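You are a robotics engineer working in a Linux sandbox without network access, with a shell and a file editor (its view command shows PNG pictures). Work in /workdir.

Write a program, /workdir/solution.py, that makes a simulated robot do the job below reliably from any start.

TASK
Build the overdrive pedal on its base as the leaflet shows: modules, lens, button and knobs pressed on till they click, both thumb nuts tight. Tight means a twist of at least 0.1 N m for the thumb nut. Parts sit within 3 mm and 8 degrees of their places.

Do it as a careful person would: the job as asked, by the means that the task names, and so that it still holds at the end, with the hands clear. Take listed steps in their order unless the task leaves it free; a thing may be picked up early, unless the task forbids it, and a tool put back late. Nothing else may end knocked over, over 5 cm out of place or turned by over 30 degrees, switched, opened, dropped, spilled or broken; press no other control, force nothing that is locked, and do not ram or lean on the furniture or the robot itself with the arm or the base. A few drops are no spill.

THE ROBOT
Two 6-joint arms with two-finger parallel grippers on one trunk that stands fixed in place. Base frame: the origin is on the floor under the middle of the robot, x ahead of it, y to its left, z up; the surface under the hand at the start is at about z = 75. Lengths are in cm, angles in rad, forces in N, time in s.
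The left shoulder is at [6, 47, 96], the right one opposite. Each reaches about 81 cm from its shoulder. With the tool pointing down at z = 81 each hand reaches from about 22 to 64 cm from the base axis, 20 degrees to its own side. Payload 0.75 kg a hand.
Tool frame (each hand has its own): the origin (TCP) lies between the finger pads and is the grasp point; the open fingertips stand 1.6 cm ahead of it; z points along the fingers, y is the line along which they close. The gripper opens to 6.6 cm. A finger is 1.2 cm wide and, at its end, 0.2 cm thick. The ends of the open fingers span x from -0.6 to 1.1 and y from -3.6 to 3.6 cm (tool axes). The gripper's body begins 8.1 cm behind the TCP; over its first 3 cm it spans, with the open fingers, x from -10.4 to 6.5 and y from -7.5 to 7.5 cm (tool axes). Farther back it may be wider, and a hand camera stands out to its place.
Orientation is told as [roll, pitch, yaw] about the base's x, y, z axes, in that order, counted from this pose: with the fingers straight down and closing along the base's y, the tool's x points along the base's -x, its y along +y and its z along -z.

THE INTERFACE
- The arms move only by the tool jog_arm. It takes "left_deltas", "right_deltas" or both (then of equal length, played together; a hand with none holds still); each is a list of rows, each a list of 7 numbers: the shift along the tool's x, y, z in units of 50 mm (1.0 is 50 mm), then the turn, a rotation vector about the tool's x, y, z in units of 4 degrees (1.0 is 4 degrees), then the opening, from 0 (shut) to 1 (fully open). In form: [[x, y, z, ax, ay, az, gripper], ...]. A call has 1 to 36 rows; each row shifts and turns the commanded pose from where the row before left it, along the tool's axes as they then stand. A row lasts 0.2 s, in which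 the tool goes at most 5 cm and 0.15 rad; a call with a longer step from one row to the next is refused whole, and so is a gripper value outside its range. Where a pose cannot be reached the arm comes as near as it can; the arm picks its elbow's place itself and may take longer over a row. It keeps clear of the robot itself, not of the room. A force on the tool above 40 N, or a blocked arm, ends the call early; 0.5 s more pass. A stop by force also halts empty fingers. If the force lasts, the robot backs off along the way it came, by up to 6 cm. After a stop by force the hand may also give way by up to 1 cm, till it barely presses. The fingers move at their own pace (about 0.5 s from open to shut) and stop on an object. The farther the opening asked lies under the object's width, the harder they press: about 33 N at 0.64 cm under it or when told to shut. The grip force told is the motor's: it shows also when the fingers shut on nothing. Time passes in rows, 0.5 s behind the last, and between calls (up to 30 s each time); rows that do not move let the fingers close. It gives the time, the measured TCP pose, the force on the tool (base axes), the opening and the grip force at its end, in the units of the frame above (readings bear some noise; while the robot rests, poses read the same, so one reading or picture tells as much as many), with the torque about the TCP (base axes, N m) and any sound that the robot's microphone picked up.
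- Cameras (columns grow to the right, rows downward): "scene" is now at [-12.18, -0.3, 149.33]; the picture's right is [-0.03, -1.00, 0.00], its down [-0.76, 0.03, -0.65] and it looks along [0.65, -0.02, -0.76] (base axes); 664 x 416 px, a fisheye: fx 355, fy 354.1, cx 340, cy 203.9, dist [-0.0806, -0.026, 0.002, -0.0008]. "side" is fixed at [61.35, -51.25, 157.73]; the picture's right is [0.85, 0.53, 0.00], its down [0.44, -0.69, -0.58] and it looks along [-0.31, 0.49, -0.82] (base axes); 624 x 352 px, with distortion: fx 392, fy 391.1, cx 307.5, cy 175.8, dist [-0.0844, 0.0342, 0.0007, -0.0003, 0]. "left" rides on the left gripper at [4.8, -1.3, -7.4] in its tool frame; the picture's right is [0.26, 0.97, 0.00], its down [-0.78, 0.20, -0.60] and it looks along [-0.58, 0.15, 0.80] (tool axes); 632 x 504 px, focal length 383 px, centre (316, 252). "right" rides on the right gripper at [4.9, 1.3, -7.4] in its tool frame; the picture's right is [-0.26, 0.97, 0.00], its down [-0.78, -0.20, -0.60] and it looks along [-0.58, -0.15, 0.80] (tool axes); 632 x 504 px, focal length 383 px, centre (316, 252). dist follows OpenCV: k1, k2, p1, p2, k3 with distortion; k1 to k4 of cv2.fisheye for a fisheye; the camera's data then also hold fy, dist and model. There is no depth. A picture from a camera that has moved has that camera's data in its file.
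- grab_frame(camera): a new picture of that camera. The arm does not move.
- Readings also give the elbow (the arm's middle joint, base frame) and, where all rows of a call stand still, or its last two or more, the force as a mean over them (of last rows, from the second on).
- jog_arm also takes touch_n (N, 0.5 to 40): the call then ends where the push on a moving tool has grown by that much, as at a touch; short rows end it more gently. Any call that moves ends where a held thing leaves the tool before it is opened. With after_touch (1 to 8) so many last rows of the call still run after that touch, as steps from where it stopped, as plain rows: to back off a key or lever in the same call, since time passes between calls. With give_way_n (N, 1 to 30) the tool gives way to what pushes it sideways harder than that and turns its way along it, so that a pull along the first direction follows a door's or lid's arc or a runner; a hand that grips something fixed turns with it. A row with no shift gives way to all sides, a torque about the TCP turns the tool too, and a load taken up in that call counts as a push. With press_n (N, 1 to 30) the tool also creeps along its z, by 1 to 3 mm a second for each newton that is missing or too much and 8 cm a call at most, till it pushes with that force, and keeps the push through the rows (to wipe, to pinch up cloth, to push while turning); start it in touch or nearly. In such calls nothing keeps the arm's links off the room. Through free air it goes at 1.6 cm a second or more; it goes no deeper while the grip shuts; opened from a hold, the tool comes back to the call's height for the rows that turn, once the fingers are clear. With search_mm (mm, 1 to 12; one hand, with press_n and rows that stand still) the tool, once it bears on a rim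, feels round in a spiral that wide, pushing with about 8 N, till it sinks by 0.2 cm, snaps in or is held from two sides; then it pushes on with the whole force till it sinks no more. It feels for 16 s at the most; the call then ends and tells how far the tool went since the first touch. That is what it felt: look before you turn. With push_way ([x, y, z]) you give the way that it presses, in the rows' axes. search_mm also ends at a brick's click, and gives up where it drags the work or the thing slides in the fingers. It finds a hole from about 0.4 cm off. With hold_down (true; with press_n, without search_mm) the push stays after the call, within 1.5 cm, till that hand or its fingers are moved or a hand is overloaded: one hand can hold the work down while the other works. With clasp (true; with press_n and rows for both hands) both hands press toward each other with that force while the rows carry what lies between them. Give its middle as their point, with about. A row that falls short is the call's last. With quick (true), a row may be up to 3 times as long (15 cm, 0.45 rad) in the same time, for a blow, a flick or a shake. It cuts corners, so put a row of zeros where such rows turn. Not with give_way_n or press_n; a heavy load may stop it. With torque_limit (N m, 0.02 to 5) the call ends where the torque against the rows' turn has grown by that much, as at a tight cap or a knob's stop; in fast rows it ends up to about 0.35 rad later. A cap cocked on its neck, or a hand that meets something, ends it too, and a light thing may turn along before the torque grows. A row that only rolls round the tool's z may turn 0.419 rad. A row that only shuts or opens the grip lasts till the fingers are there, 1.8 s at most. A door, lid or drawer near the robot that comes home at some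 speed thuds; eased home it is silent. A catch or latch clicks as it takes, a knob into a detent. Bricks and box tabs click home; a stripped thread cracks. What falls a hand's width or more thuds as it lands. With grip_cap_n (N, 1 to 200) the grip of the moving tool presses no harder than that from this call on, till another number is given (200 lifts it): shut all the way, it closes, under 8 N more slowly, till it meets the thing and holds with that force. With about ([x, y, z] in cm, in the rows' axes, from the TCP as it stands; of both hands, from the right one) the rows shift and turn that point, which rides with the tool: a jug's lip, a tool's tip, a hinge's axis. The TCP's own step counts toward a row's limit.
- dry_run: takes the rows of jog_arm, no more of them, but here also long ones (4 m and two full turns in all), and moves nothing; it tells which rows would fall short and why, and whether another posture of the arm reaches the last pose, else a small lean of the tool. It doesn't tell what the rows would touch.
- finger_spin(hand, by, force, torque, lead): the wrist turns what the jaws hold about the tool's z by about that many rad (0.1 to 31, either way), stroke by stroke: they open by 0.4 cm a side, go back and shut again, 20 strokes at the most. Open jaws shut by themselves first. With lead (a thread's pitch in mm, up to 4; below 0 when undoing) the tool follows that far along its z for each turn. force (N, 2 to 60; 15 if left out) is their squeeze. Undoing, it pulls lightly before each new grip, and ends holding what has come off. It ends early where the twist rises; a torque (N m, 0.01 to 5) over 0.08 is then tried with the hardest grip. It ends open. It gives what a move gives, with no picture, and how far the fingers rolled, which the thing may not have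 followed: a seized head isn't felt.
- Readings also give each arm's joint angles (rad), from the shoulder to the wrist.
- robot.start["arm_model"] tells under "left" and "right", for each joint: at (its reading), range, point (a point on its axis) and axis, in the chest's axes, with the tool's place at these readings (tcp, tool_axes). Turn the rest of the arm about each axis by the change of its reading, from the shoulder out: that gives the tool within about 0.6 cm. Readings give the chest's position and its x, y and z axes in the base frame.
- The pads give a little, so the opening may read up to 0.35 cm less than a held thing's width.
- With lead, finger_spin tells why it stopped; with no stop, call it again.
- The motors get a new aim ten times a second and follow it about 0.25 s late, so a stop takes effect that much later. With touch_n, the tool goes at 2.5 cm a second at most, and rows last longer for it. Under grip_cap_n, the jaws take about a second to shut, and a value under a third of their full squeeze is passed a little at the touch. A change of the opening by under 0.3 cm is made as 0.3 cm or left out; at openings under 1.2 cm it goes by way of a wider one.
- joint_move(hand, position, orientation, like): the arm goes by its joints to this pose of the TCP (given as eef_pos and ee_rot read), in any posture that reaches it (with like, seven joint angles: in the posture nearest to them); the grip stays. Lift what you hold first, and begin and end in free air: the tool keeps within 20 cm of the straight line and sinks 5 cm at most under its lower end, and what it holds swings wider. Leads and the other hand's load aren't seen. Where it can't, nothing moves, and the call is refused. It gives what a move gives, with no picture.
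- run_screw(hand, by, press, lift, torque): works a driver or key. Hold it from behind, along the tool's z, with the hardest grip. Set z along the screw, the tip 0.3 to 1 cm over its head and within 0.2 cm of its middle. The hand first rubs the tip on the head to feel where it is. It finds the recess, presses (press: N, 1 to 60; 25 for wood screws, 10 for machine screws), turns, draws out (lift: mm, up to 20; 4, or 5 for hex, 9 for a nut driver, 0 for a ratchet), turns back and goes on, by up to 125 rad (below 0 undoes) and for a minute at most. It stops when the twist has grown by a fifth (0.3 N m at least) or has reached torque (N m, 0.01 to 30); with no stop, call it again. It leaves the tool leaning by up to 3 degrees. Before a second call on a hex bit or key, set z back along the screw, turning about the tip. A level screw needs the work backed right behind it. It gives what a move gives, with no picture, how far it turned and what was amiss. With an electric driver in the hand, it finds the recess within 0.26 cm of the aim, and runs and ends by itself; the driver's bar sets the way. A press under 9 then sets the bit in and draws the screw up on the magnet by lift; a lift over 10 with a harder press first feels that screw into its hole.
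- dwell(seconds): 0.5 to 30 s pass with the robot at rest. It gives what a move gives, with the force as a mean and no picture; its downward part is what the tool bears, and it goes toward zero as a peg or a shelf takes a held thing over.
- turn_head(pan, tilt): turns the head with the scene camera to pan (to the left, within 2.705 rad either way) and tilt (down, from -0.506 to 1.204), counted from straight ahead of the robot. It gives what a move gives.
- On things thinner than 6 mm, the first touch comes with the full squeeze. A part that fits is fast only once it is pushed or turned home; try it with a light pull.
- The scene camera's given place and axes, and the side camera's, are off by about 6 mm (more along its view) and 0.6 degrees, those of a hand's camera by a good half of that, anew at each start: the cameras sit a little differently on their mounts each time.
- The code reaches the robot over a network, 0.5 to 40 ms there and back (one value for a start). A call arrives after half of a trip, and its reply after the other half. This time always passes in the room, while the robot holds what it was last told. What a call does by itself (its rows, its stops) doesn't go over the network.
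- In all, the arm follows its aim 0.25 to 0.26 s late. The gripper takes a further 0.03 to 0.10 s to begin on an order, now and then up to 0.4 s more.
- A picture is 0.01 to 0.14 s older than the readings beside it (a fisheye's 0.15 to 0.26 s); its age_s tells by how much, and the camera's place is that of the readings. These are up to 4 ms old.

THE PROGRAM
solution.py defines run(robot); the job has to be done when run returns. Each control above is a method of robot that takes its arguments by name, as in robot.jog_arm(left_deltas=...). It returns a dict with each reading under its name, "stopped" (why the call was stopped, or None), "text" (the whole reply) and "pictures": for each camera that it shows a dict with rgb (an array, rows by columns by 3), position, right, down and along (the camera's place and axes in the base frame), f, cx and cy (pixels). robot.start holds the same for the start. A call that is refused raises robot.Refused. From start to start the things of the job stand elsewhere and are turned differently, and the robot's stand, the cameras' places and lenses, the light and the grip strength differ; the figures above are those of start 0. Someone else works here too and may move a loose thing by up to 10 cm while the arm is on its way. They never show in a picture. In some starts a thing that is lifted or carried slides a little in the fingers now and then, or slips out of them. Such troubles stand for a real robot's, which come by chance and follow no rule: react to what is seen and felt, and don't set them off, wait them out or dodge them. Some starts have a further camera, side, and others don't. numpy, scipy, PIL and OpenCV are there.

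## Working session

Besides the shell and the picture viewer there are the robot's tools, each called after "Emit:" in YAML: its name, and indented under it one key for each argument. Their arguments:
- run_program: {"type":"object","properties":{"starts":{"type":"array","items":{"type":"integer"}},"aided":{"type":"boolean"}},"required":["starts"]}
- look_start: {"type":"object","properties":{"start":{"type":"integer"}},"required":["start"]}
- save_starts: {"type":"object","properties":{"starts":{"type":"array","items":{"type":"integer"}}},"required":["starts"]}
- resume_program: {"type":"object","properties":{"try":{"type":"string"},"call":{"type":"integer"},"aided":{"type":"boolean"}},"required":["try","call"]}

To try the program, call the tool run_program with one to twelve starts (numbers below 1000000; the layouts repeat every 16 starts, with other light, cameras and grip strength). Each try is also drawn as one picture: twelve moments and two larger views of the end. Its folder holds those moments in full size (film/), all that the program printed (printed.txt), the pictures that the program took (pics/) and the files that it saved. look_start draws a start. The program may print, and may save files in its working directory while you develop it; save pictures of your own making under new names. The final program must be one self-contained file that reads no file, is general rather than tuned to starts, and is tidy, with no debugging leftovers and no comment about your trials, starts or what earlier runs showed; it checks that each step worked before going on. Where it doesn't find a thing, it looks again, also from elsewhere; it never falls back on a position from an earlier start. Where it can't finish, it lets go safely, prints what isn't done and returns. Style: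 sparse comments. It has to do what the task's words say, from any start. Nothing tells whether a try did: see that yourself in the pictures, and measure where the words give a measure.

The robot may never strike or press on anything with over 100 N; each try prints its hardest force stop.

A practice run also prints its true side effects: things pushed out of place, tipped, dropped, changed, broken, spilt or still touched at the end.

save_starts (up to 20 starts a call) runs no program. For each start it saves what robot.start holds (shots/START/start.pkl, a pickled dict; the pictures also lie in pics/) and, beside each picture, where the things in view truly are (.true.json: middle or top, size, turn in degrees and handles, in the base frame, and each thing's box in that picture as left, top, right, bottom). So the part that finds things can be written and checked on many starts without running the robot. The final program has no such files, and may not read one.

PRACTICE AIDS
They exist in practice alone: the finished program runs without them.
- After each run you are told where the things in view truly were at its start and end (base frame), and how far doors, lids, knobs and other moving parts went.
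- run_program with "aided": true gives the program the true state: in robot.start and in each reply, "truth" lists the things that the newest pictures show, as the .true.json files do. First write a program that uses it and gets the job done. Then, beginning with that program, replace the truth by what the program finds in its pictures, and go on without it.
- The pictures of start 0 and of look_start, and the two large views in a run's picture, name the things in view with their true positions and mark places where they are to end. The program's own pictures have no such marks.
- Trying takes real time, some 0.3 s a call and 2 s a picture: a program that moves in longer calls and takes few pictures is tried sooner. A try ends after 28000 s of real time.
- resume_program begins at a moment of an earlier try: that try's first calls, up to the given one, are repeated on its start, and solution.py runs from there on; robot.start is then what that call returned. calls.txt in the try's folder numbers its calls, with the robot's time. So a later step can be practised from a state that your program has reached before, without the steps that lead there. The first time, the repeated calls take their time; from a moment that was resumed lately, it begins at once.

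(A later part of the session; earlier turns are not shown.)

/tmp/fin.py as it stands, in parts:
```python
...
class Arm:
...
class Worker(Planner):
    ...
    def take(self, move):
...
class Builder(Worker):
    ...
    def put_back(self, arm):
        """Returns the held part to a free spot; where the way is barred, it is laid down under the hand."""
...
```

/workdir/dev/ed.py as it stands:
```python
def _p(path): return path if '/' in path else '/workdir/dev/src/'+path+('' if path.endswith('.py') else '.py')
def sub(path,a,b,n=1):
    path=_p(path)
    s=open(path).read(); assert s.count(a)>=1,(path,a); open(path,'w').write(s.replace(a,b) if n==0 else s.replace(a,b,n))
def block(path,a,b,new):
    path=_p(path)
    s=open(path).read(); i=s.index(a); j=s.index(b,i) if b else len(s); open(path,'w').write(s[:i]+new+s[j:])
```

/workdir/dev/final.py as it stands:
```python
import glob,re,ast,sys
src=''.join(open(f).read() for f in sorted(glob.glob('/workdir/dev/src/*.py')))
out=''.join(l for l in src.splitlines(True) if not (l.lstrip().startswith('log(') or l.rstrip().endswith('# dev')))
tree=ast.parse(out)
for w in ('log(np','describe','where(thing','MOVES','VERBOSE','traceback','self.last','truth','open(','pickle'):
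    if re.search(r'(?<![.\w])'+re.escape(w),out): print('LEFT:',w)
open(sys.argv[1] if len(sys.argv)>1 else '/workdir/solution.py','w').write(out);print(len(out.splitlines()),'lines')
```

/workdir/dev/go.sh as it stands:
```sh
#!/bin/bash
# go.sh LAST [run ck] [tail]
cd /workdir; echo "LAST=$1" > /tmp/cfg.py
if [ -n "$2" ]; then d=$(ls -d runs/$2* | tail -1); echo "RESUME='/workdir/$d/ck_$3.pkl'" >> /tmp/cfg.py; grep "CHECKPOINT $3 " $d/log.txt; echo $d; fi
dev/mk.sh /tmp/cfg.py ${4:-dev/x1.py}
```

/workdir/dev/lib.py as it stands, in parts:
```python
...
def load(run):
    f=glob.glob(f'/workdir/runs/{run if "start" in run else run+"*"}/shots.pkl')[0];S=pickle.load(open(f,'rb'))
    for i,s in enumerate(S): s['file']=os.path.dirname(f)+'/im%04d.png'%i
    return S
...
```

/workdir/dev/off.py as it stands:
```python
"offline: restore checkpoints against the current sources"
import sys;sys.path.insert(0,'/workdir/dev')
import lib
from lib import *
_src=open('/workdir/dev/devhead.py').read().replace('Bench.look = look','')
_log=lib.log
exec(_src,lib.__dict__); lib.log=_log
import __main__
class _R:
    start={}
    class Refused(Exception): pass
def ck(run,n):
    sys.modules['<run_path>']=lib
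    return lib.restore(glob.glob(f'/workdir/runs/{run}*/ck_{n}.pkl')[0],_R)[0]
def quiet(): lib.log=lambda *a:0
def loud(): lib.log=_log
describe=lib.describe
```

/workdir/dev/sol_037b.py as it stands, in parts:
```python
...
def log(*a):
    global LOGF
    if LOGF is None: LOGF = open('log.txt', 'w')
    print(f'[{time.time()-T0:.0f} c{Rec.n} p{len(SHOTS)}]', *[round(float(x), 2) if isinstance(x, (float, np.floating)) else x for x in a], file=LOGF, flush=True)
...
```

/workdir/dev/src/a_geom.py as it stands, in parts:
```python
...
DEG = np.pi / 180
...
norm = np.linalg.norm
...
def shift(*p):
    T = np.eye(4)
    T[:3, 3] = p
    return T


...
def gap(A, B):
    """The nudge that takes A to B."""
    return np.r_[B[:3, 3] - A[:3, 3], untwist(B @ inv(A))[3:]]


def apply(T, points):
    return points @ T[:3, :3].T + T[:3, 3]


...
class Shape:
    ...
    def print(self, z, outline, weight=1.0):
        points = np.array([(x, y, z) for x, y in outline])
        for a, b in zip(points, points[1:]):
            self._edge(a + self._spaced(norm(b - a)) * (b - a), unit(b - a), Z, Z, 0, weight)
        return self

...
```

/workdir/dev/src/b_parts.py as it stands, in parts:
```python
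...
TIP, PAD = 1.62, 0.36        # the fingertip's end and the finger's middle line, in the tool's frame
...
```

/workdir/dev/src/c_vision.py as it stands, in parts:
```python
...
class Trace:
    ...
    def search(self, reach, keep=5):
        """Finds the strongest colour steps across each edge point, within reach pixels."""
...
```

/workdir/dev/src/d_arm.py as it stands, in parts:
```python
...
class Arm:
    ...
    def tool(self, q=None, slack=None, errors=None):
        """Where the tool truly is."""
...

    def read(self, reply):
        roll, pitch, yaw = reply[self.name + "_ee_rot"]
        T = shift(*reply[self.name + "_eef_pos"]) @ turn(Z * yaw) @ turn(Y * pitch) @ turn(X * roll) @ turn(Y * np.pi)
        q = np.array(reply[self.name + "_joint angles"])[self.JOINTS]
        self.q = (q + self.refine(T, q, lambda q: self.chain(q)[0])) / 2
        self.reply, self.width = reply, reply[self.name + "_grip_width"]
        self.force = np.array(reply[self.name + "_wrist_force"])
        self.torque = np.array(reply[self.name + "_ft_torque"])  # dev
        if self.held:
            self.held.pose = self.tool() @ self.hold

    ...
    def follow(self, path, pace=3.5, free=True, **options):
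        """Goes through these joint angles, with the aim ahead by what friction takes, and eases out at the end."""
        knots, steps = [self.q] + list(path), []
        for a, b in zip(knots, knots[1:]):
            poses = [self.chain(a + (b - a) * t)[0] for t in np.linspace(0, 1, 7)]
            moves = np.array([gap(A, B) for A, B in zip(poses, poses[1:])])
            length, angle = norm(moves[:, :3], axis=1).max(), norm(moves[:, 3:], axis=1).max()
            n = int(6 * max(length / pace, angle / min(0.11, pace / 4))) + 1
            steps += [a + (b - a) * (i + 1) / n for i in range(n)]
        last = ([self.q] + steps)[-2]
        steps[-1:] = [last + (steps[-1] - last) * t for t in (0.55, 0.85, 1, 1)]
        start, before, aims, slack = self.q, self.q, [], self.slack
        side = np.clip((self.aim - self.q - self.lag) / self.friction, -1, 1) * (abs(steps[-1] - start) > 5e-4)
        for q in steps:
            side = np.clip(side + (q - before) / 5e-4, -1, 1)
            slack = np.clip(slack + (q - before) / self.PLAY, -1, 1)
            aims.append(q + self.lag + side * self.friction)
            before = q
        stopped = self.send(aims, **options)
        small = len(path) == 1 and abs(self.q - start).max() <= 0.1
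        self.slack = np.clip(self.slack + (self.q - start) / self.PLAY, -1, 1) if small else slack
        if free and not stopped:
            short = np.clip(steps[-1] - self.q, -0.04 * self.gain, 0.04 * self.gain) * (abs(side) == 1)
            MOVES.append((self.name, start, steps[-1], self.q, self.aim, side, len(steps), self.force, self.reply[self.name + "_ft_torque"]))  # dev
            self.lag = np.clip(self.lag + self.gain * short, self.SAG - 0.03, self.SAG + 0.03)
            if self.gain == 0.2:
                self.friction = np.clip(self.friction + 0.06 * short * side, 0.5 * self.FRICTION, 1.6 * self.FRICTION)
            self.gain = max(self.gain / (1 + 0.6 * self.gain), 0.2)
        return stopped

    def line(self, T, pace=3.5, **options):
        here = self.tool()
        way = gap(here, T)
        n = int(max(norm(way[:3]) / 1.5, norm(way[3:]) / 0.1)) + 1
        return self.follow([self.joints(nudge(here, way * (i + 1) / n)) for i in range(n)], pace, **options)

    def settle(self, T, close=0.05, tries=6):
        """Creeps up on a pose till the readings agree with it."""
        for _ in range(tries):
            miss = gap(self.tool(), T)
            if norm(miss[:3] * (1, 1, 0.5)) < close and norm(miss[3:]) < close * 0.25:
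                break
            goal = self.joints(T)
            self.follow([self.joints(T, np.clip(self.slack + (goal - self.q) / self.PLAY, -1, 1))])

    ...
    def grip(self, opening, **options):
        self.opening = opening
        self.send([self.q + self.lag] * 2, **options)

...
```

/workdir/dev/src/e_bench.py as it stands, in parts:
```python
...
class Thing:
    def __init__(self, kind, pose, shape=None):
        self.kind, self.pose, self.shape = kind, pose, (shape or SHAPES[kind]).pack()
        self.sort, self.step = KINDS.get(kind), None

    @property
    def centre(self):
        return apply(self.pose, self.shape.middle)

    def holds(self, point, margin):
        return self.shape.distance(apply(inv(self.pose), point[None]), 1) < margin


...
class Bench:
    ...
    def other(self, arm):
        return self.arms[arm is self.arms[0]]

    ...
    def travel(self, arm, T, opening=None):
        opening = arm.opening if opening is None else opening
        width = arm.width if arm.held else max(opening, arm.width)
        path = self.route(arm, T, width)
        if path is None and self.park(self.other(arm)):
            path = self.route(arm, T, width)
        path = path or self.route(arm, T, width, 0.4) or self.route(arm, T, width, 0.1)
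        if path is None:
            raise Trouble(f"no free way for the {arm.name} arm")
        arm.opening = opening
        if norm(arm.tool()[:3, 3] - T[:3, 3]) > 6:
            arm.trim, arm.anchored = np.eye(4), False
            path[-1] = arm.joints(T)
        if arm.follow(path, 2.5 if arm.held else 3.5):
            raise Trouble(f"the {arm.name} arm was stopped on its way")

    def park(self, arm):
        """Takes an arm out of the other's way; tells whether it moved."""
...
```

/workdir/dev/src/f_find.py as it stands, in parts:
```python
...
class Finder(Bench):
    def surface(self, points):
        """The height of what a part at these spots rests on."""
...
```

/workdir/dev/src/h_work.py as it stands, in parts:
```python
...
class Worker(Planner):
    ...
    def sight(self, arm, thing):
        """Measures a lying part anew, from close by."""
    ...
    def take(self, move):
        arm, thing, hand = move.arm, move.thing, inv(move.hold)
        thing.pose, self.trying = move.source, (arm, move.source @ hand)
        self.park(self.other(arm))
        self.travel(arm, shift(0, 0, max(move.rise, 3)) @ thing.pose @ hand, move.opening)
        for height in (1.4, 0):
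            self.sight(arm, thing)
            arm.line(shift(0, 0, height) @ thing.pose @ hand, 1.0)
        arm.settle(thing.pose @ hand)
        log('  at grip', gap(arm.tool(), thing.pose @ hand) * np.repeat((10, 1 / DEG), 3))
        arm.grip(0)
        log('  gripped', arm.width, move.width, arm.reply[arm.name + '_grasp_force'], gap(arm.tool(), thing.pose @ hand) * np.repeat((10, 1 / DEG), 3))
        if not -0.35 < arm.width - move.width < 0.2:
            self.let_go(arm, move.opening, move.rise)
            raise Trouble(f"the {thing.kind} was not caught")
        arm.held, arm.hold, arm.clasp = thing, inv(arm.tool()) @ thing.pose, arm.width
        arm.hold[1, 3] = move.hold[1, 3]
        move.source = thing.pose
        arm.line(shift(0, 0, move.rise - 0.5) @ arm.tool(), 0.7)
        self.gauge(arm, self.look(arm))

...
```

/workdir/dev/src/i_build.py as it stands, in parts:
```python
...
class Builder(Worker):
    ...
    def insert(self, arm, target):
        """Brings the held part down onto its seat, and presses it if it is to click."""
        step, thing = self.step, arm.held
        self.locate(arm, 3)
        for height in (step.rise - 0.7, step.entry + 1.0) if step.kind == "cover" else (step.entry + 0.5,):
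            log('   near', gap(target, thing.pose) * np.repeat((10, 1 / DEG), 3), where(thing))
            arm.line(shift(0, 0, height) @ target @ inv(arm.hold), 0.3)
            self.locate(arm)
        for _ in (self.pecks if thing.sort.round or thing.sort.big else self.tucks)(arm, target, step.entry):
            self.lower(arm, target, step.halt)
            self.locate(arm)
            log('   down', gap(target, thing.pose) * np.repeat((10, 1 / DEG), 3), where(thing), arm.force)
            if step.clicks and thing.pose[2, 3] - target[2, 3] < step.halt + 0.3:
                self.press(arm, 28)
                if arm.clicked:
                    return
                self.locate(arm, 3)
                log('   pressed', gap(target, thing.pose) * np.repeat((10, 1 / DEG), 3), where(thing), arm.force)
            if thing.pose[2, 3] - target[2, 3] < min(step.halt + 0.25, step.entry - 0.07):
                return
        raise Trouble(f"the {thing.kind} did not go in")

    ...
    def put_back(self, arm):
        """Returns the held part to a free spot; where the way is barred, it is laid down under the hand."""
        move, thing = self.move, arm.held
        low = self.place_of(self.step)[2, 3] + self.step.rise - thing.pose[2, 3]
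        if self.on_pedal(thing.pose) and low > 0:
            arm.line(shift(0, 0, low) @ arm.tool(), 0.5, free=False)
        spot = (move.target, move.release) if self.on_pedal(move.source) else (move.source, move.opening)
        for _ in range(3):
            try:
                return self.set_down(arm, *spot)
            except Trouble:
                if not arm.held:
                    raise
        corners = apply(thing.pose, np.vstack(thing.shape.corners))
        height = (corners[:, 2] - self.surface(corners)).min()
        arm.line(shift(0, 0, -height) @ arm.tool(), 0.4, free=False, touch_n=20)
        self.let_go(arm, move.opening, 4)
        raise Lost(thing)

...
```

View /tmp/a.png

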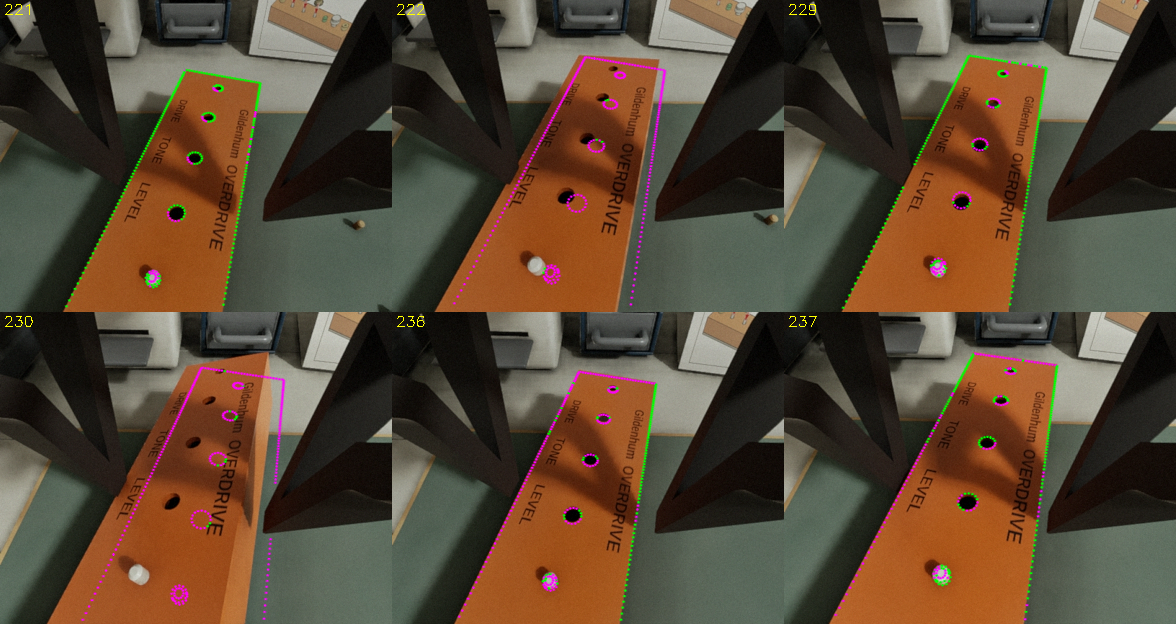

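```bash
cd /workdir; python - <<'E'
import pickle,glob,numpy as np
np.set_printoptions(precision=1,suppress=True,linewidth=200)
for f in sorted(glob.glob('runs/041*/moves.pkl')):
    M=pickle.load(open(f,'rb'));F=np.array([m[7] for m in M]);n=np.linalg.norm(F,axis=1)
    print(f[5:16],len(M),'fz pct',np.percentile(F[:,2],[0,1,50,95,99,100]),'|F|',np.percentile(n,[50,95,99]),(n>8).sum(),(n>12).sum())
E
grep -h "at grip" runs/04[01]*/log.txt | sed 's/.*grip *\[//; s/\]//' | awk '{z=$3; if(z<-1.5||z>2.5||$1*$1+$2*$2>4)print; n++} END{print n}' | sed 's/  */ /g' | tr '\n' ';'; echo
f(){ sed 's/  */ /g; s/np.float64//g' | cut -c1-200; }; echo 61; sed -n '/CHECKPOINT 5 /,/CHECKPOINT 7 /p' runs/041_start61/log.txt | grep -E "move |TROUBLE|found|pressed|DONE|jog_arm" | f
```

```text
041_start48 412 fz pct [-3.4 -2.4 -0.2  1.2  1.8  6.4] |F| [1.8 4.3 5. ] 0 0
041_start49 381 fz pct [-3.8 -2.5  0.   1.4  3.   4.7] |F| [2.1 4.5 5.4] 0 0
041_start52 443 fz pct [-3.2 -2.1 -0.1  1.7  6.   6.4] |F| [2.  4.6 6. ] 0 0
041_start53 402 fz pct [-2.5 -2.2  0.   2.2 17.2 21.1] |F| [ 2.   5.6 18.1] 13 9
041_start54 553 fz pct [-2.7 -2.3  0.1  1.8  5.7 12.6] |F| [2.1 5.5 7. ] 3 2
041_start55 487 fz pct [-4.2 -2.4  0.   1.9 29.7 36.7] |F| [ 2.   5.3 30.4] 11 9
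041_start56 470 fz pct [-3.  -2.3  0.   1.6  7.4 13.5] |F| [2.1 4.6 8.2] 5 1
041_start58 429 fz pct [-3.9 -2.3  0.1  1.6  3.8  5.8] |F| [1.9 4.4 5.5] 0 0
041_start59 332 fz pct [-3.8 -2.3  0.   1.6  5.3  7.5] |F| [2.2 4.6 5.9] 0 0
041_start60 460 fz pct [-2.9 -2.2  0.1  2.4  7.3 10.5] |F| [2.2 5.2 8.3] 6 1
041_start61 606 fz pct [-2.5 -2.3 -0.1  2.   5.4  9.4] |F| [2.1 4.7 6.4] 2 0
041_start63 392 fz pct [-3.2 -2.2  0.   1.4  3.8  9.1] |F| [2.1 4.6 6.1] 2 0
 0.62 -0.5 2.6 -0.2 -0.09 -0.02;-0.59 0.35 3.47 -0.42 -0.18 -0. ;-1.62 1.47 1.13 -0.15 0.11 -0.12;-0.42 0.62 -1.78 0.3 0.06 -0.1 ; 0.9 -0.93 2.51 -0.1 -0.07 -0.07; 1.19 -0.56 3.33 -0.13 -0.17 0.01;-2.89 -0.45 -4.92 0.01 0.5 -0.14;-1.61 0.09 -1.7 -0.02 0.47 -0.02;-1.48 0.39 -5.54 0.17 0.37 0.08;-0.84 1.6 -2.68 0.22 0.28 0.01; 2.15 1.41 2.08 0.27 -0.53 0.13;-1.66 -1.31 -1.3 -0.18 0.19 -0.26;-0.39 0.59 -5.35 0.12 0.17 -0.1 ; 0.04 1.23 -1.54 0.01 0.01 0.21;-1.69 -2.38 -3.65 -0.38 0.07 -0.12;-0.92 0.45 2.64 -0.18 0.09 0.06;-1.49 0.32 -1.65 -0.01 0.3 -0.02; -8.42 -2.29 -14.56 -0.25 2.45 -0.14;-0.04 0.77 -3.12 -0.07 -0.03 -0.05;-0.89 0.39 -2.54 -0.05 0.1 -0.03;-0.75 -1.3 -2.47 -0.16 0.22 0.02;-0.66 0.47 -2.06 -0.07 -0.02 -0.03;-1.71 1.32 -0.21 0.21 0.3 -0.01;-0.42 1.4 -3.04 0.18 -0.01 0.01;593;
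61
[1274 c411 p149] move yellow module right stage 6.41 (49.3,-19.8) yaw -2 pitch 45 st 40.5 -> (37.0,-1.2) yaw -60 pitch -45 st 50.9 w 2.0 open 3.2 hold [0.36 0. 1.57] ('T', [50.0, -20.1, 76.5], 177.0, 
[1324 c433 p153] move yellow module left final 0.23 (36.5,-0.2) yaw -60 pitch 0 st 56.3 -> (42.8,11.1) yaw -90 pitch 0 st 51.6 w 2.0 open 3.2 hold [0.36 0. 1.42] ('T', [36.2, -0.1, 76.6], -61.0, 180)
[1417 c471 p168] pressed [-0.43 0.3 0.3 0.07 -0.45 0.16] ('T', [42.6, 11.4, 79.2], -90.0, 178) [-0.2 -1. 2.5]
[1422 c473 p168] TROUBLE the yellow module did not click 
[1428 c473 p168] move yellow module left stage 13.43 (42.8,12.8) yaw 90 pitch -38 st 42.8 -> (35.3,-3.9) yaw -30 pitch 52 st 46.1 w 2.0 open 3.2 hold [0.36 0. 1.75] ('T', [42.6, 11.4, 79.2], -90.0, 18
[1484 c494 p172] move yellow module right stage 6.14 (37.6,-5.2) yaw -30 pitch -45 st 56.1 -> (36.3,3.6) yaw 90 pitch 45 st 47.6 w 2.0 open 3.2 hold [0.36 0. 1.58] ('T', [36.3, -4.6, 76.5], -29.0, 90)
[1539 c514 p176] move yellow module left final 0.24 (36.3,4.2) yaw -90 pitch 0 st 52.5 -> (42.8,11.1) yaw -90 pitch 0 st 51.6 w 2.0 open 3.2 hold [0.36 0. 1.42] ('T', [36.3, 4.5, 76.6], 91.0, 0)
[1564 c529 p179] < jog_arm {} stopped in row 7 (left hand): the held thing left the tool; the commanded pose is now the measured one stopped in row 7 (left hand): the held thing left the tool; the com
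[1564 c529 p179] TROUBLE the yellow module went missing 
[1584 c541 p184] found yellow module 0.98 [30.14 13.01 75.63] [-1. 0. -0.]
[1586 c541 p184] move yellow module left stage 5.97 (30.2,11.7) yaw -89 pitch -45 st 55.3 -> (35.5,0.4) yaw -30 pitch 45 st 43.3 w 2.0 open 3.2 hold [0.36 0. 1.57] ('T', [30.0, 12.9, 75.6], -91.0, 90)
[1621 c560 p188] move yellow module left final 0.23 (36.5,-0.1) yaw -30 pitch 0 st 56.2 -> (42.7,11.2) yaw -90 pitch 0 st 51.5 w 2.0 open 3.2 hold [0.36 0. 1.42] ('T', [36.1, -0.2, 76.6], -30.0, 0)
[1699 c589 p201] < jog_arm {} None heard: snap
[1704 c592 p201] DONE yellow module ('T', [42.6, 11.4, 79.2], -90.0, 0)
[1711 c594 p201] move blue module right stage 11.1 (53.3,-7.1) yaw -11 pitch 22 st 57.3 -> (36.1,-4.7) yaw 60 pitch 22 st 44.3 w 1.4 open 2.6 hold [0.36 0. 1.42] ('T', [53.4, -7.6, 76.5], -103.0, 90)
[1762 c616 p205] move blue module right stage 6.13 (37.4,-5.1) yaw -30 pitch -45 st 56.0 -> (36.2,3.6) yaw 90 pitch 45 st 47.6 w 2.0 open 3.2 hold [0.36 0. 1.58] ('T', [36.1, -4.6, 76.5], 157.0, 90)
[1814 c637 p209] move blue module left final 0.23 (36.3,4.2) yaw -90 pitch 0 st 52.5 -> (42.7,6.7) yaw -90 pitch 0 st 54.7 w 2.0 open 3.2 hold [0.36 0. 1.42] ('T', [36.3, 4.3, 76.6], -90.0, 180)
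[1912 c676 p224] pressed [-0.18 -0.05 0.13 0.33 -0.31 0.21] ('T', [42.6, 6.8, 79.2], -90.0, 179) [-0.2 0.3 0. ]
[1917 c678 p224] TROUBLE the blue module did not click 
[1922 c678 p224] move blue module left stage 13.49 (42.7,8.4) yaw 90 pitch -38 st 45.2 -> (35.2,-3.9) yaw -30 pitch 52 st 46.1 w 2.0 open 3.2 hold [0.36 0. 1.75] ('T', [42.7, 6.8, 79.2], -90.0, 180)
[1961 c695 p227] < jog_arm {} stopped in row 29 (left hand): the held thing left the tool; the commanded pose is now the measured one heard: thud / stopped in row 29 (left hand): the held thing left t
[1961 c695 p227] TROUBLE the blue module went missing 
[1983 c708 p232] found blue module 1.01 [35.95 -3.63 76.52] [-1. -0. -0.]
[1985 c708 p232] move blue module left stage 6.11 (35.0,-3.2) yaw -26 pitch 53 st 46.4 -> (36.2,14.7) yaw -90 pitch -38 st 53.8 w 2.0 open 3.2 hold [0.36 0. 1.62] ('T', [35.9, -3.8, 76.5], -26.0, 90)
[2034 c729 p236] move blue module left final 0.24 (36.2,15.4) yaw -90 pitch 0 st 43.8 -> (42.7,6.7) yaw -90 pitch 0 st 54.7 w 2.0 open 3.2 hold [0.36 0. 1.42] ('T', [36.2, 15.7, 76.6], 89.0, 180)
[2127 c767 p251] pressed [-0.32 0.16 0.58 0.34 -0.45 -0.32] ('T', [42.6, 6.9, 79.2], 89.0, 180) [-0.7 0. 2.6]
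[2131 c769 p251] TROUBLE the blue module did not click 
[2139 c771 p251] move blue module left stage 13.49 (42.7,8.4) yaw 90 pitch -38 st 45.2 -> (35.2,-3.9) yaw -30 pitch 52 st 46.1 w 2.0 open 3.2 hold [0.36 0. 1.75] ('T', [42.6, 6.9, 79.2], 89.0, 180)
[2183 c792 p255] move blue module right stage 6.13 (37.4,-5.3) yaw -30 pitch -45 st 55.9 -> (36.2,3.6) yaw 90 pitch 45 st 47.5 w 2.0 open 3.2 hold [0.36 0. 1.58] ('T', [36.2, -4.8, 76.5], 151.0, 90)
[2237 c814 p259] move blue module left final 0.23 (36.2,4.1) yaw -90 pitch 0 st 52.4 -> (42.7,6.7) yaw -90 pitch 0 st 54.7 w 2.0 open 3.2 hold [0.36 0. 1.42] ('T', [36.2, 4.3, 76.6], -90.0, 0)
[2306 c842 p272] < jog_arm {} None heard: snap
[2311 c845 p272] DONE blue module ('T', [42.6, 6.9, 79.2], -90.0, 0)
```

```bash
cd /workdir; python - <<'E'
import glob,re
for f in sorted(glob.glob('runs/04[01]*/log.txt')):
    L=open(f).read().split('\n')
    for i,l in enumerate(L):
        if 'at grip' in l:
            v=[float(x) for x in re.findall(r'-?\d+\.\d*',l.split('grip')[1])]
            if v[2]<-2.4 or v[2]>3:
                m=[x for x in L[max(i-6,0):i] if ' move ' in x][-1]
                s=[re.sub(' +',' ',x.split('sight')[1])[-60:] for x in L[i-3:i] if 'sight' in x]
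                print(f[5:16],L[i].split(']')[0].split()[-1],re.sub(' +',' ',m.split('move')[1].split('->')[0]),m.split('open')[1][:32],v[:3],s[-1].split()[-1],'|',re.sub(' +',' ',L[i+1].split(']',1)[1])[:42],'|',re.sub(' +',' ',L[i+2].split(']',1)[1])[:60])
E
```

```text
040_start20 p283  knob left final 0.0 (41.0,4.3) yaw -30 pitch 0 st 55.2   2.9 hold [0.36 0.   1.12] ('T', [-0.59, 0.35, 3.47] 0.05 |  gripped 2.0 1.68 33.1 [-2.71 2.84 -0.71 - |  TROUBLE the knob was not caught 
040_start44 p94  board left final 1.34 (57.0,9.4) yaw -30 pitch 15 st 58.4   1.8 hold [1.07 0.35 2.85] ('T', [1.19, -0.56, 3.33] 0.15 |  gripped 0.48 0.6 33.0 [ 0.83 -0.95 2.19 - |  gauge board 0.82 437.74 [-0.52 0.02 -0.38 0.34 0.14 0.13] w
040_start44 p128  yellow module right stage 9.74 (56.7,-18.0) yaw 107 pitch 8 st 57.8   3.2 hold [0.36 0.   1.3 ] ('T', [-2.89, -0.45, -4.92] 0.05 |  gripped 1.87 2.0 33.1 [-2.96 -1.36 -5.02  |  gauge yellow module 0.88 42.6 [-0.62 0.16 0.56 -0.1 -0.41 0
040_start46 p62  long spacer left stage 11.27 (32.4,15.3) yaw -21 pitch 8 st 38.8   2.4 hold [0.36 0.   1.3 ] ('T', [-1.48, 0.39, -5.54] 0.05 |  gripped 1.02 1.2 33.0 [-2.74 -1.33 -5.21  |  gauge long spacer 0.85 53.97 [ 1.17 -0.03 0.33 0.01 0.43 0.
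041_start52 p150  yellow module left final 0.56 (40.6,-0.0) yaw -30 pitch 7 st 56.0   3.2 hold [0.36 0.   1.48] ('T', [-0.84, 1.6, -2.68] 0.05 |  gripped 1.89 2.0 33.1 [ 0.13 2.46 -2.52 0 |  gauge yellow module 0.87 47.29 [ 0.06 0.01 -0.26 0.15 -0.28
041_start53 p183  short spacer left final 2.11 (31.1,10.0) yaw 177 pitch -7 st 43.3   2.4 hold [0.36 0.   1.11] ('T', [-0.39, 0.59, -5.35] 0.15 |  < jog_arm {} stopped in row 2 (left hand) |  gripped 1.52 1.2 0.0 [-1.68 -1.3 -5.91 -0.14 0.23 -0.2 ]
041_start53 p294  knob right final 1.64 (47.4,-20.7) yaw 30 pitch 23 st 41.4   2.9 hold [0.4  0.   1.27] ('T', [-1.69, -2.38, -3.65] 0.15 |  gripped 1.6 1.68 32.8 [-0.66 -3.02 -3.62  |  gauge knob 0.71 111.5 [ 0.55 -0.07 -0.01 -0.03 0.61 0.01] w
041_start55 p223  cover left final 0.82 (44.7,46.8) yaw -16 pitch -0 st 38.8   6.6 hold [0.36 0.   3.57] ('T', [-8.42, -2.29, -14.56] 0.15 |  gripped 0.1 5.8 0.8 [-10.29 13.43 -20.69  |  TROUBLE the cover was not caught 
041_start56 p109  red module left final 0.74 (36.3,-4.7) yaw -30 pitch 8 st 57.7   3.2 hold [0.36 0.   1.48] ('T', [-0.04, 0.77, -3.12] 0.05 |  gripped 1.88 2.0 32.3 [-0.24 0.72 -3.21 - |  gauge red module 0.87 46.74 [ 0.19 0.06 0.22 0.11 0.38 -0.3
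041_start60 p93  board left final 1.41 (57.0,9.4) yaw -30 pitch 14 st 58.5   1.8 hold [1.07 0.35 2.85] ('T', [-0.89, 0.39, -2.54] 0.15 |  gripped 0.48 0.6 33.0 [-0.97 0.9 -2.6 0.1 |  gauge board 0.82 575.37 [-0.46 0.1 0.33 0.18 -0.05 0. ] wid
041_start60 p259  lens right stage 4.48 (53.7,-4.3) yaw 30 pitch 23 st 56.5   2.4 hold [0.36 0.   1.48] ('T', [-0.75, -1.3, -2.47] 0.15 |  gripped 1.07 1.2 33.2 [-1.58 -1.79 -2.64  |  gauge lens 0.66 35.9 [-0.59 -0.01 0.34 -0.04 -0.78 0.02] wi
041_start63 p296  knob left final 0.0 (35.2,-0.4) yaw -60 pitch 0 st 55.7   2.9 hold [0.36 0.   1.12] ('T', [-0.42, 1.4, -3.04] 0.05 |  gripped 1.58 1.68 32.5 [ 0.07 1.55 -3.47  |  gauge knob 0.77 91.03 [ 0.24 0.25 0.93 0.22 1.31 -0. ] widt
```

```bash
cd /workdir; for s in 49 54 55 56 63; do echo == $s; python - $s <<'E'
import sys,re
L=open(f'runs/041_start{sys.argv[1]}/log.txt').read().split('\n')
sq=lambda s:re.sub(' +',' ',s)
for i,l in enumerate(L):
    if 'went missing' in l and 'cover' not in l:
        m=[x for x in L[:i] if ' move ' in x][-1];n=[x for x in L[i:] if ' move ' in x][0]
        print(sq(l)[:60],'| before:',sq(L[i-1].split(']',1)[1])[:75],'|',m.split("('T',")[1],'->',n.split("('T',")[1])
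E
done; dev/S 041 | grep -o "ease[0-9]*\| p[5-9]\| p1[0-9]\|v0[0-9./]*\|str[0-9]*" | sort | uniq -c | tr '\n' ' ' | sed 's/  */ /g'
```

```text
== 49
[1462 c490 p179] TROUBLE the short spacer went missing  | before:  sight short spacer 0.03 [ 3.56 1.88 -0. 0. 0. -0. ] 0.05 |  [44.4, 19.1, 76.7], -75.0, 0) ->  [44.4, 19.1, 76.7], -75.0, 0)
== 54
[1095 c363 p131] TROUBLE the yellow module went missing  | before:  sight yellow module 0.02 [ 0.94 2.34 0. 0. -0. 0.63] 0.05 |  [40.2, 4.2, 76.6], -90.0, 180) ->  [40.5, -2.7, 76.6], -80.0, 180)
== 55
[588 c146 p61] TROUBLE the long spacer went missing  | before:  < jog_arm {} stopped in row 6 (left hand): the held thing left the tool; t |  [46.0, 38.8, 76.8], -111.0, 0) ->  [48.0, 33.8, 76.8], -123.0, 0)
[770 c214 p84] TROUBLE the battery went missing  | before:  < jog_arm {} stopped in row 9 (right hand): the held thing left the tool;  |  [37.8, -16.1, 76.7], 0.0, 0) ->  [38.3, -7.0, 76.7], -12.0, 0)
== 56
[2002 c717 p248] TROUBLE the nut went missing  | before:  sight nut 0.08 [-5.41 1.84 0.01 0.01 -0.01 -0. ] 0.05 |  [51.3, -18.1, 76.5], -89.0, 0) ->  [51.3, -18.1, 76.5], -89.0, 0)
== 63
[701 c194 p75] TROUBLE the battery went missing  | before:  sight battery 0.1 [ 4.66 3.72 -0.03 -0.01 -0.03 0.69] 0.15 |  [37.2, -1.6, 76.7], 0.0, 0) ->  [38.1, -10.2, 76.7], 10.0, 0)
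 2 p6 1 p8 1 ease14 2 ease2 6 ease3 3 ease4 2 ease5 1 ease6 4 ease7 2 ease8 20 str10 1 str17 1 str18 2 str20 1 v0.81/2.27 1 v0.91/2.31 1 v0.92/2.07 1 v0.95/2.16 
```

```bash
cd /workdir; dev/S 041 | tr ';' '\n' | grep -E "==|ease(7|8|14)| p[5-9]" | tr '\n' ';' | sed 's/== 041_start//g'; echo; python - <<'E'
import glob,re
sq=lambda s:re.sub(' +',' ',s)
for f in sorted(glob.glob('runs/041*/log.txt')):
    T=open(f).read().split('CHECKPOINT')
    for k,t in enumerate(T):
        if t.count('PECK')+t.count('TUCK')>=8 or len(re.findall(r'lower (0.16|0.28|-0.06|0.1 )',t))>=14:
            print(f,k);[print('  ',sq(l.split(']',1)[1])[:150]) for l in t.split('\n') if re.search('PECK|TUCK|lower|down|verify| move |watcher',l)]
E
```

```text
48; 2: lf p2 ease8;49;52;53; 4: lf p3 ease8; 12: rf p6 str10 v0.91/2.31;54; 4: lf p2 ease7;55; 2: lf lf p2 reg3 ease7 |the long spacer went missing ; 4: lf p3 ease7; 11: lf p8 ease14 str10;56;58;59; 2: lf p3 reg1 ease7;60;61;63; 17: rs lf p6;
runs/041_start55/log.txt 11
    move nut left final 0.69 (42.9,-3.2) yaw -61 pitch 15 st 57.2 -> (42.9,24.5) yaw -30 pitch 15 st 38.5 w 1.67 open 2.9 hold [0.41 0. 1.38] ('T', [42.6
    watcher at [36.95 11.6 91.05] 65.0 35.0
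    PECK [0. 0.] [0. 0. 0. 0.] [-1.43 -0.33 -1.4 -0.34 -0.53 0.04] ('T', [42.6, 24.5, 82.2], 53.0, 1) [-0.3 0.3 1.6]
    lower 0.04 [-0.01 0.33 7.39 -0.5 -0.25 0.42] [-2.5 0.6 1.6]
    lower 0.04 [-0.24 -0.08 7.33 -0.08 -0.53 -0.2 ] [-2.1 1.7 0.7]
    down [ 0.13 -0.25 7.83 -0.13 -0.54 -0.15] ('T', [42.7, 24.6, 81.9], 53.0, 1) [-2.1 1.7 0.7]
    PECK [0. 0.] [ 1.28 0.3 -1.35 0. ] [-0.25 0.23 -3.3 -0.39 -0.38 0.27] ('T', [42.7, 24.6, 82.0], 54.0, 1) [ 1.2 -0.3 0.4]
    lower 0.04 [ 0.33 -0.1 7.75 -0.29 -0.31 0.14] [-2.8 2.1 0.6]
    down [ 0.25 -0.29 7.91 -0.3 -0.26 0.2 ] ('T', [42.8, 24.5, 81.9], 53.0, 1) [-2.8 2.1 0.6]
    PECK [0. 0.] [ 1.42 0.17 -1.62 0. ] [ 0.15 -0.13 -1.86 -0.4 -0.56 0.13] ('T', [42.8, 24.6, 82.2], 53.0, 2) [-1.2 0.2 3.3]
    lower 0.04 [ 0.15 -0.62 7.72 -0.24 -0.42 -0.05] [-1.9 0. 0.4]
    lower 0.04 [-0. -0.52 7.6 -0.43 -0.22 0.26] [-2.2 0.8 1.2]
    lower 0.16 [-0.8 -0.38 8.34 -0.72 -0.79 0.09] [ 1.1 -1.4 2.1]
    lower 0.28 [ 0.55 -0.76 11.5 -0.91 -1.05 0.41] [-2.8 1.4 3.9]
    lower -0.06 [ 2.63 -1.49 11.64 -0.61 -0.9 0.42] [-3.3 2.8 5.8]
    lower 0.1 [-1.69 -0.27 7.81 -0.44 -0.72 -0.39] [ 2.2 -0.7 1.8]
    lower 0.1 [-0.89 0.12 8.01 -0.51 -0.39 0.18] [-1.9 -0.3 -0.1]
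    down [-0.62 0.12 8.3 -0.49 -0.45 0.09] ('T', [42.7, 24.6, 81.9], 53.0, 2) [-1.9 -0.3 -0.1]
    PECK [0. 0.] [ 1.36 0.22 -1.73 0. ] [-0.36 0.14 -3.51 -0.09 -0.17 0.06] ('T', [42.7, 24.6, 82.0], 53.0, 1) [ 0.7 -0.9 0.3]
    lower 0.04 [-0.23 -0.3 7.42 -0.46 -0.32 0.02] [-0.2 0. 0.1]
    down [-0.16 -0.43 7.56 -0.45 -0.3 0.07] ('T', [42.8, 24.6, 81.8], 53.0, 2) [-0.2 0. 0.1]
    PECK [0.8 0. ] [ 1.5 0.16 -1.86 0. ] [ 1.89 -0.36 -0.62 -0.38 -0.71 0.05] ('T', [43.0, 24.5, 82.3], 53.0, 2) [-2.1 1.7 8.3]
    PECK [0. 0.8] [ 1.07 0.31 -1.24 0. ] [-0.26 0.52 -1.34 -0.45 -0.26 0.15] ('T', [42.8, 24.6, 82.2], 53.0, 2) [-0.6 -0.8 3. ]
    lower 0.04 [ 0.67 -0.25 10.83 -0.51 -0.59 0.36] [-5.2 4.8 6.9]
    lower 0.16 [-1.41 1.3 11.81 -0.68 -0.88 0.03] [-3.1 1.8 10.5]
    lower 0.28 [ 0.35 -0.51 10.74 -0.81 -0.99 0.22] [-1.4 1.5 2.5]
    lower -0.06 [ 2.13 -2.03 11.52 -0.68 -0.87 0.09] [-1.7 -0.3 8.2]
    lower 0.1 [-0.97 -0.51 8.69 -0.3 -0.9 -0.49] [ 1.4 -0.6 1.7]
    down [-1.11 -0.22 8.95 -0.25 -0.76 -0.39] ('T', [42.7, 24.6, 82.0], 52.0, 1) [ 1.4 -0.6 1.7]
    PECK [-0.8 0. ] [ 1.17 0.42 -1.55 0. ] [-0.92 0.15 -3.26 -0.16 -0.34 0.2 ] ('T', [42.7, 24.6, 82.0], 52.0, 1) [ 0.2 -0.9 1.2]
    lower 0.04 [ 0.24 -0.13 8.86 -0.39 -0.55 0.01] [-2.8 1.3 0.4]
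    lower 0.16 [-1.48 0.05 8.09 -0.73 -0.63 0.42] [ 1.8 -1.4 1.5]
    lower 0.28 [ 0.89 -0.37 11.24 -0.78 -1.06 0.09] [-0.2 0.5 2.5]
    lower -0.06 [ 2.71 -1.84 11.74 -0.71 -1.03 -0.01] [-3.3 2. 5. ]
    lower 0.1 [-1.13 0.58 7.53 -0.52 -0.62 0.23] [ 1.1 -2.5 1.9]
    lower 0.1 [-0.99 0.58 8.44 -0.29 -0.38 0.02] [-1.4 0.6 0.5]
    down [-0.54 0.34 8.79 -0.31 -0.44 -0.02] ('T', [42.7, 24.6, 81.9], 52.0, 1) [-1.4 0.6 0.5]
    PECK [-0. -0.8] [ 1.22 0.36 -1.72 0. ] [-0.82 0.3 -4.16 0.03 0.03 0.03] ('T', [42.7, 24.6, 81.9], 52.0, 1) [ 0.6 -0.7 0.5]
    lower 0.04 [-0.98 -0.13 7.37 -0.17 -0.21 -0.08] [ 0.7 -0.8 0.4]
    down [-1.11 -0.01 7.2 -0.12 -0.11 -0.03] ('T', [42.7, 24.6, 81.8], 52.0, 1) [ 0.7 -0.8 0.4]
    verify 0.86 1.19 [-0.57 -0.48 -0.86 0.36 0.11 0. ] [0.05, 0.05] ('T', [42.8, 24.5, 81.5], 52.0, 0)
```

```bash
cd /workdir/dev; cat > /tmp/e3.py <<'E'
from ed import *
sub('d_arm','''    def read(self, reply):''','''    @property
    def bears(self):
        """Whether the tool presses down on something."""
        return self.force[2] > 8

    def read(self, reply):''')
sub('d_arm','        if free and not stopped:\n','        if free and not stopped and not self.bears:\n')
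sub('d_arm','''            if norm(miss[:3] * (1, 1, 0.5)) < close and norm(miss[3:]) < close * 0.25:
                break''','''            near = norm(miss[:3] * (1, 1, 0.5)) < close and norm(miss[3:]) < close * 0.25
            if near or self.bears and miss[2] < 0:
                break''')
block('h_work','''        self.park(self.other(arm))
        self.travel(arm, shift(0, 0, max(move.rise, 3))''','''        log('  gripped''','''        tips = apply(thing.pose @ hand, np.array([PAD, 0, TIP]))
        over = np.clip(thing.corners[:, 2].max() - tips[2] + 0.4, 1.4, 2.5)
        self.park(self.other(arm))
        self.travel(arm, shift(0, 0, max(move.rise, over + 1.2, 3)) @ thing.pose @ hand, move.opening)
        for _ in range(2):
            self.sight(arm, thing)
            arm.settle(shift(0, 0, over) @ thing.pose @ hand, 0.15, 2)
        arm.line(thing.pose @ hand, 1.0)
        arm.settle(thing.pose @ hand)
        log('  at grip', gap(arm.tool(), thing.pose @ hand) * np.repeat((10, 1 / DEG), 3), arm.force)
        if gap(thing.pose @ hand, arm.tool())[2] < 0.7:
            arm.grip(0)
''')
sub('h_work','''        for _ in range(2):
            self.sight(arm, thing)
            arm.settle(shift(0, 0, over) @ thing.pose @ hand, 0.15, 2)
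''','''        self.sight(arm, thing)
        arm.line(shift(0, 0, over) @ thing.pose @ hand, 1.0)
        self.sight(arm, thing)
        arm.settle(shift(0, 0, over) @ thing.pose @ hand, 0.15, 2)
''')
sub('e_bench','''    def holds(self''','''    @property
    def corners(self):
        return apply(self.pose, np.vstack(self.shape.corners))

    def holds(self''')
sub('i_build','''        corners = apply(thing.pose, np.vstack(thing.shape.corners))
        height = (corners[:, 2] - self.surface(corners)).min()''','''        height = (thing.corners[:, 2] - self.surface(thing.corners)).min()''')
sub('i_build','min(step.halt + 0.25, step.entry - 0.07)','min(step.halt + (0.25 if step.clicks else 0.35), step.entry - 0.07)')
E
PYTHONPATH=. python /tmp/e3.py; cd ..; python - <<'E'
import glob,re
for f in sorted(glob.glob('runs/041*/log.txt')):
    o=[]
    for t in open(f).read().split('CHECKPOINT'):
        S=[l for l in t.split('\n') if ' stroke ' in l]
        if S:
            r=[]
            for l in S[-3:]:
                a=re.findall(r'\[([^\]]*)\]',l);w=l.split('stroke')[1].split()
                r.append(f"{float(w[0]):.2f}{w[1][0]}:{a[4].split()[2]}")
            o.append(' '.join(r)+' z'+re.findall(r'(\d+\.\d)\]',S[-1].split("'T'")[1])[0])
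    print(f[14:16],' | '.join(o))
E
```

```text
48 37.80T:-0.18 38.07T:0. 38.11T:-0.24 z81.0 | 38.05T:-0.12 38.55F:0.18 38.57T:-0.13 z81.0
49 38.33T:-0.2 38.83F:0.08 38.88T:-0.18 z81.0 | 37.85T:-0.16 38.16T:-0.08 38.19T:-0.17 z81.0
52 38.35T:-0.14 38.55T:-0.11 38.64T:-0.15 z81.0 | 37.61T:-0.06 38.11F:0.2 38.13T:-0.11 z81.0
53 37.85T:-0.23 38.13T:-0.03 38.16T:-0.24 z81.0 | 38.14T:-0.18 38.42T:-0.11 38.44T:-0.22 z81.0
54 37.88T:-0.12 38.28T:-0.16 38.30T:-0.11 z81.0 | 38.51T:-0.11 38.82T:-0.06 38.84T:-0.21 z81.0
55 37.60T:-0.12 37.99T:-0.14 38.01T:-0.15 z81.0 | 37.76T:-0.15 38.02T:-0.1 38.18T:-0.19 z81.0
56 37.81T:-0.19 37.86T:-0.1 37.91T:-0.18 z81.0 | 37.78T:-0.2 37.82T:-0.07 37.86T:-0.11 z81.0
58 37.63T:-0.12 38.13F:0.12 38.17T:-0.06 z81.0 | 37.76T:-0.16 38.26F:0.17 38.44T:-0.09 z81.0
59 37.95T:-0.13 38.35T:-0.06 38.37T:-0.12 z81.0 | 37.64T:-0.17 38.14F:0.22 38.15T:-0.09 z81.0
60 37.67T:-0.15 38.17F:0.21 38.18T:-0.13 z81.0 | 39.01T:-0.19 39.46T:-0.1 39.48T:-0.13 z81.0
61 38.00T:-0.14 38.40T:-0.08 38.41T:-0.09 z81.0 | 38.62T:-0.15 38.89T:-0.06 39.17T:0. z81.0
63 37.54T:-0.1 38.04F:0.18 38.06T:-0.1 z81.0 | 38.45T:-0.14 38.72T:-0.08 38.97T:-0.2 z81.0
```

```bash
cd /workdir
python dev/final.py /tmp/fin.py; awk 'length>120{print FNR": "$0}' /tmp/fin.py; dev/go.sh 17; DX=1.2 timeout 300 python dev/t_lay.py 2 0.3 7 | tail -2 | cut -c1-200
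```

```text
2189 lines
2322 solution.py
7 l l r11l6 l l4l l r4l l l l l~0/2.5 r~0/2.5 r3 l l l r3l 44s
```

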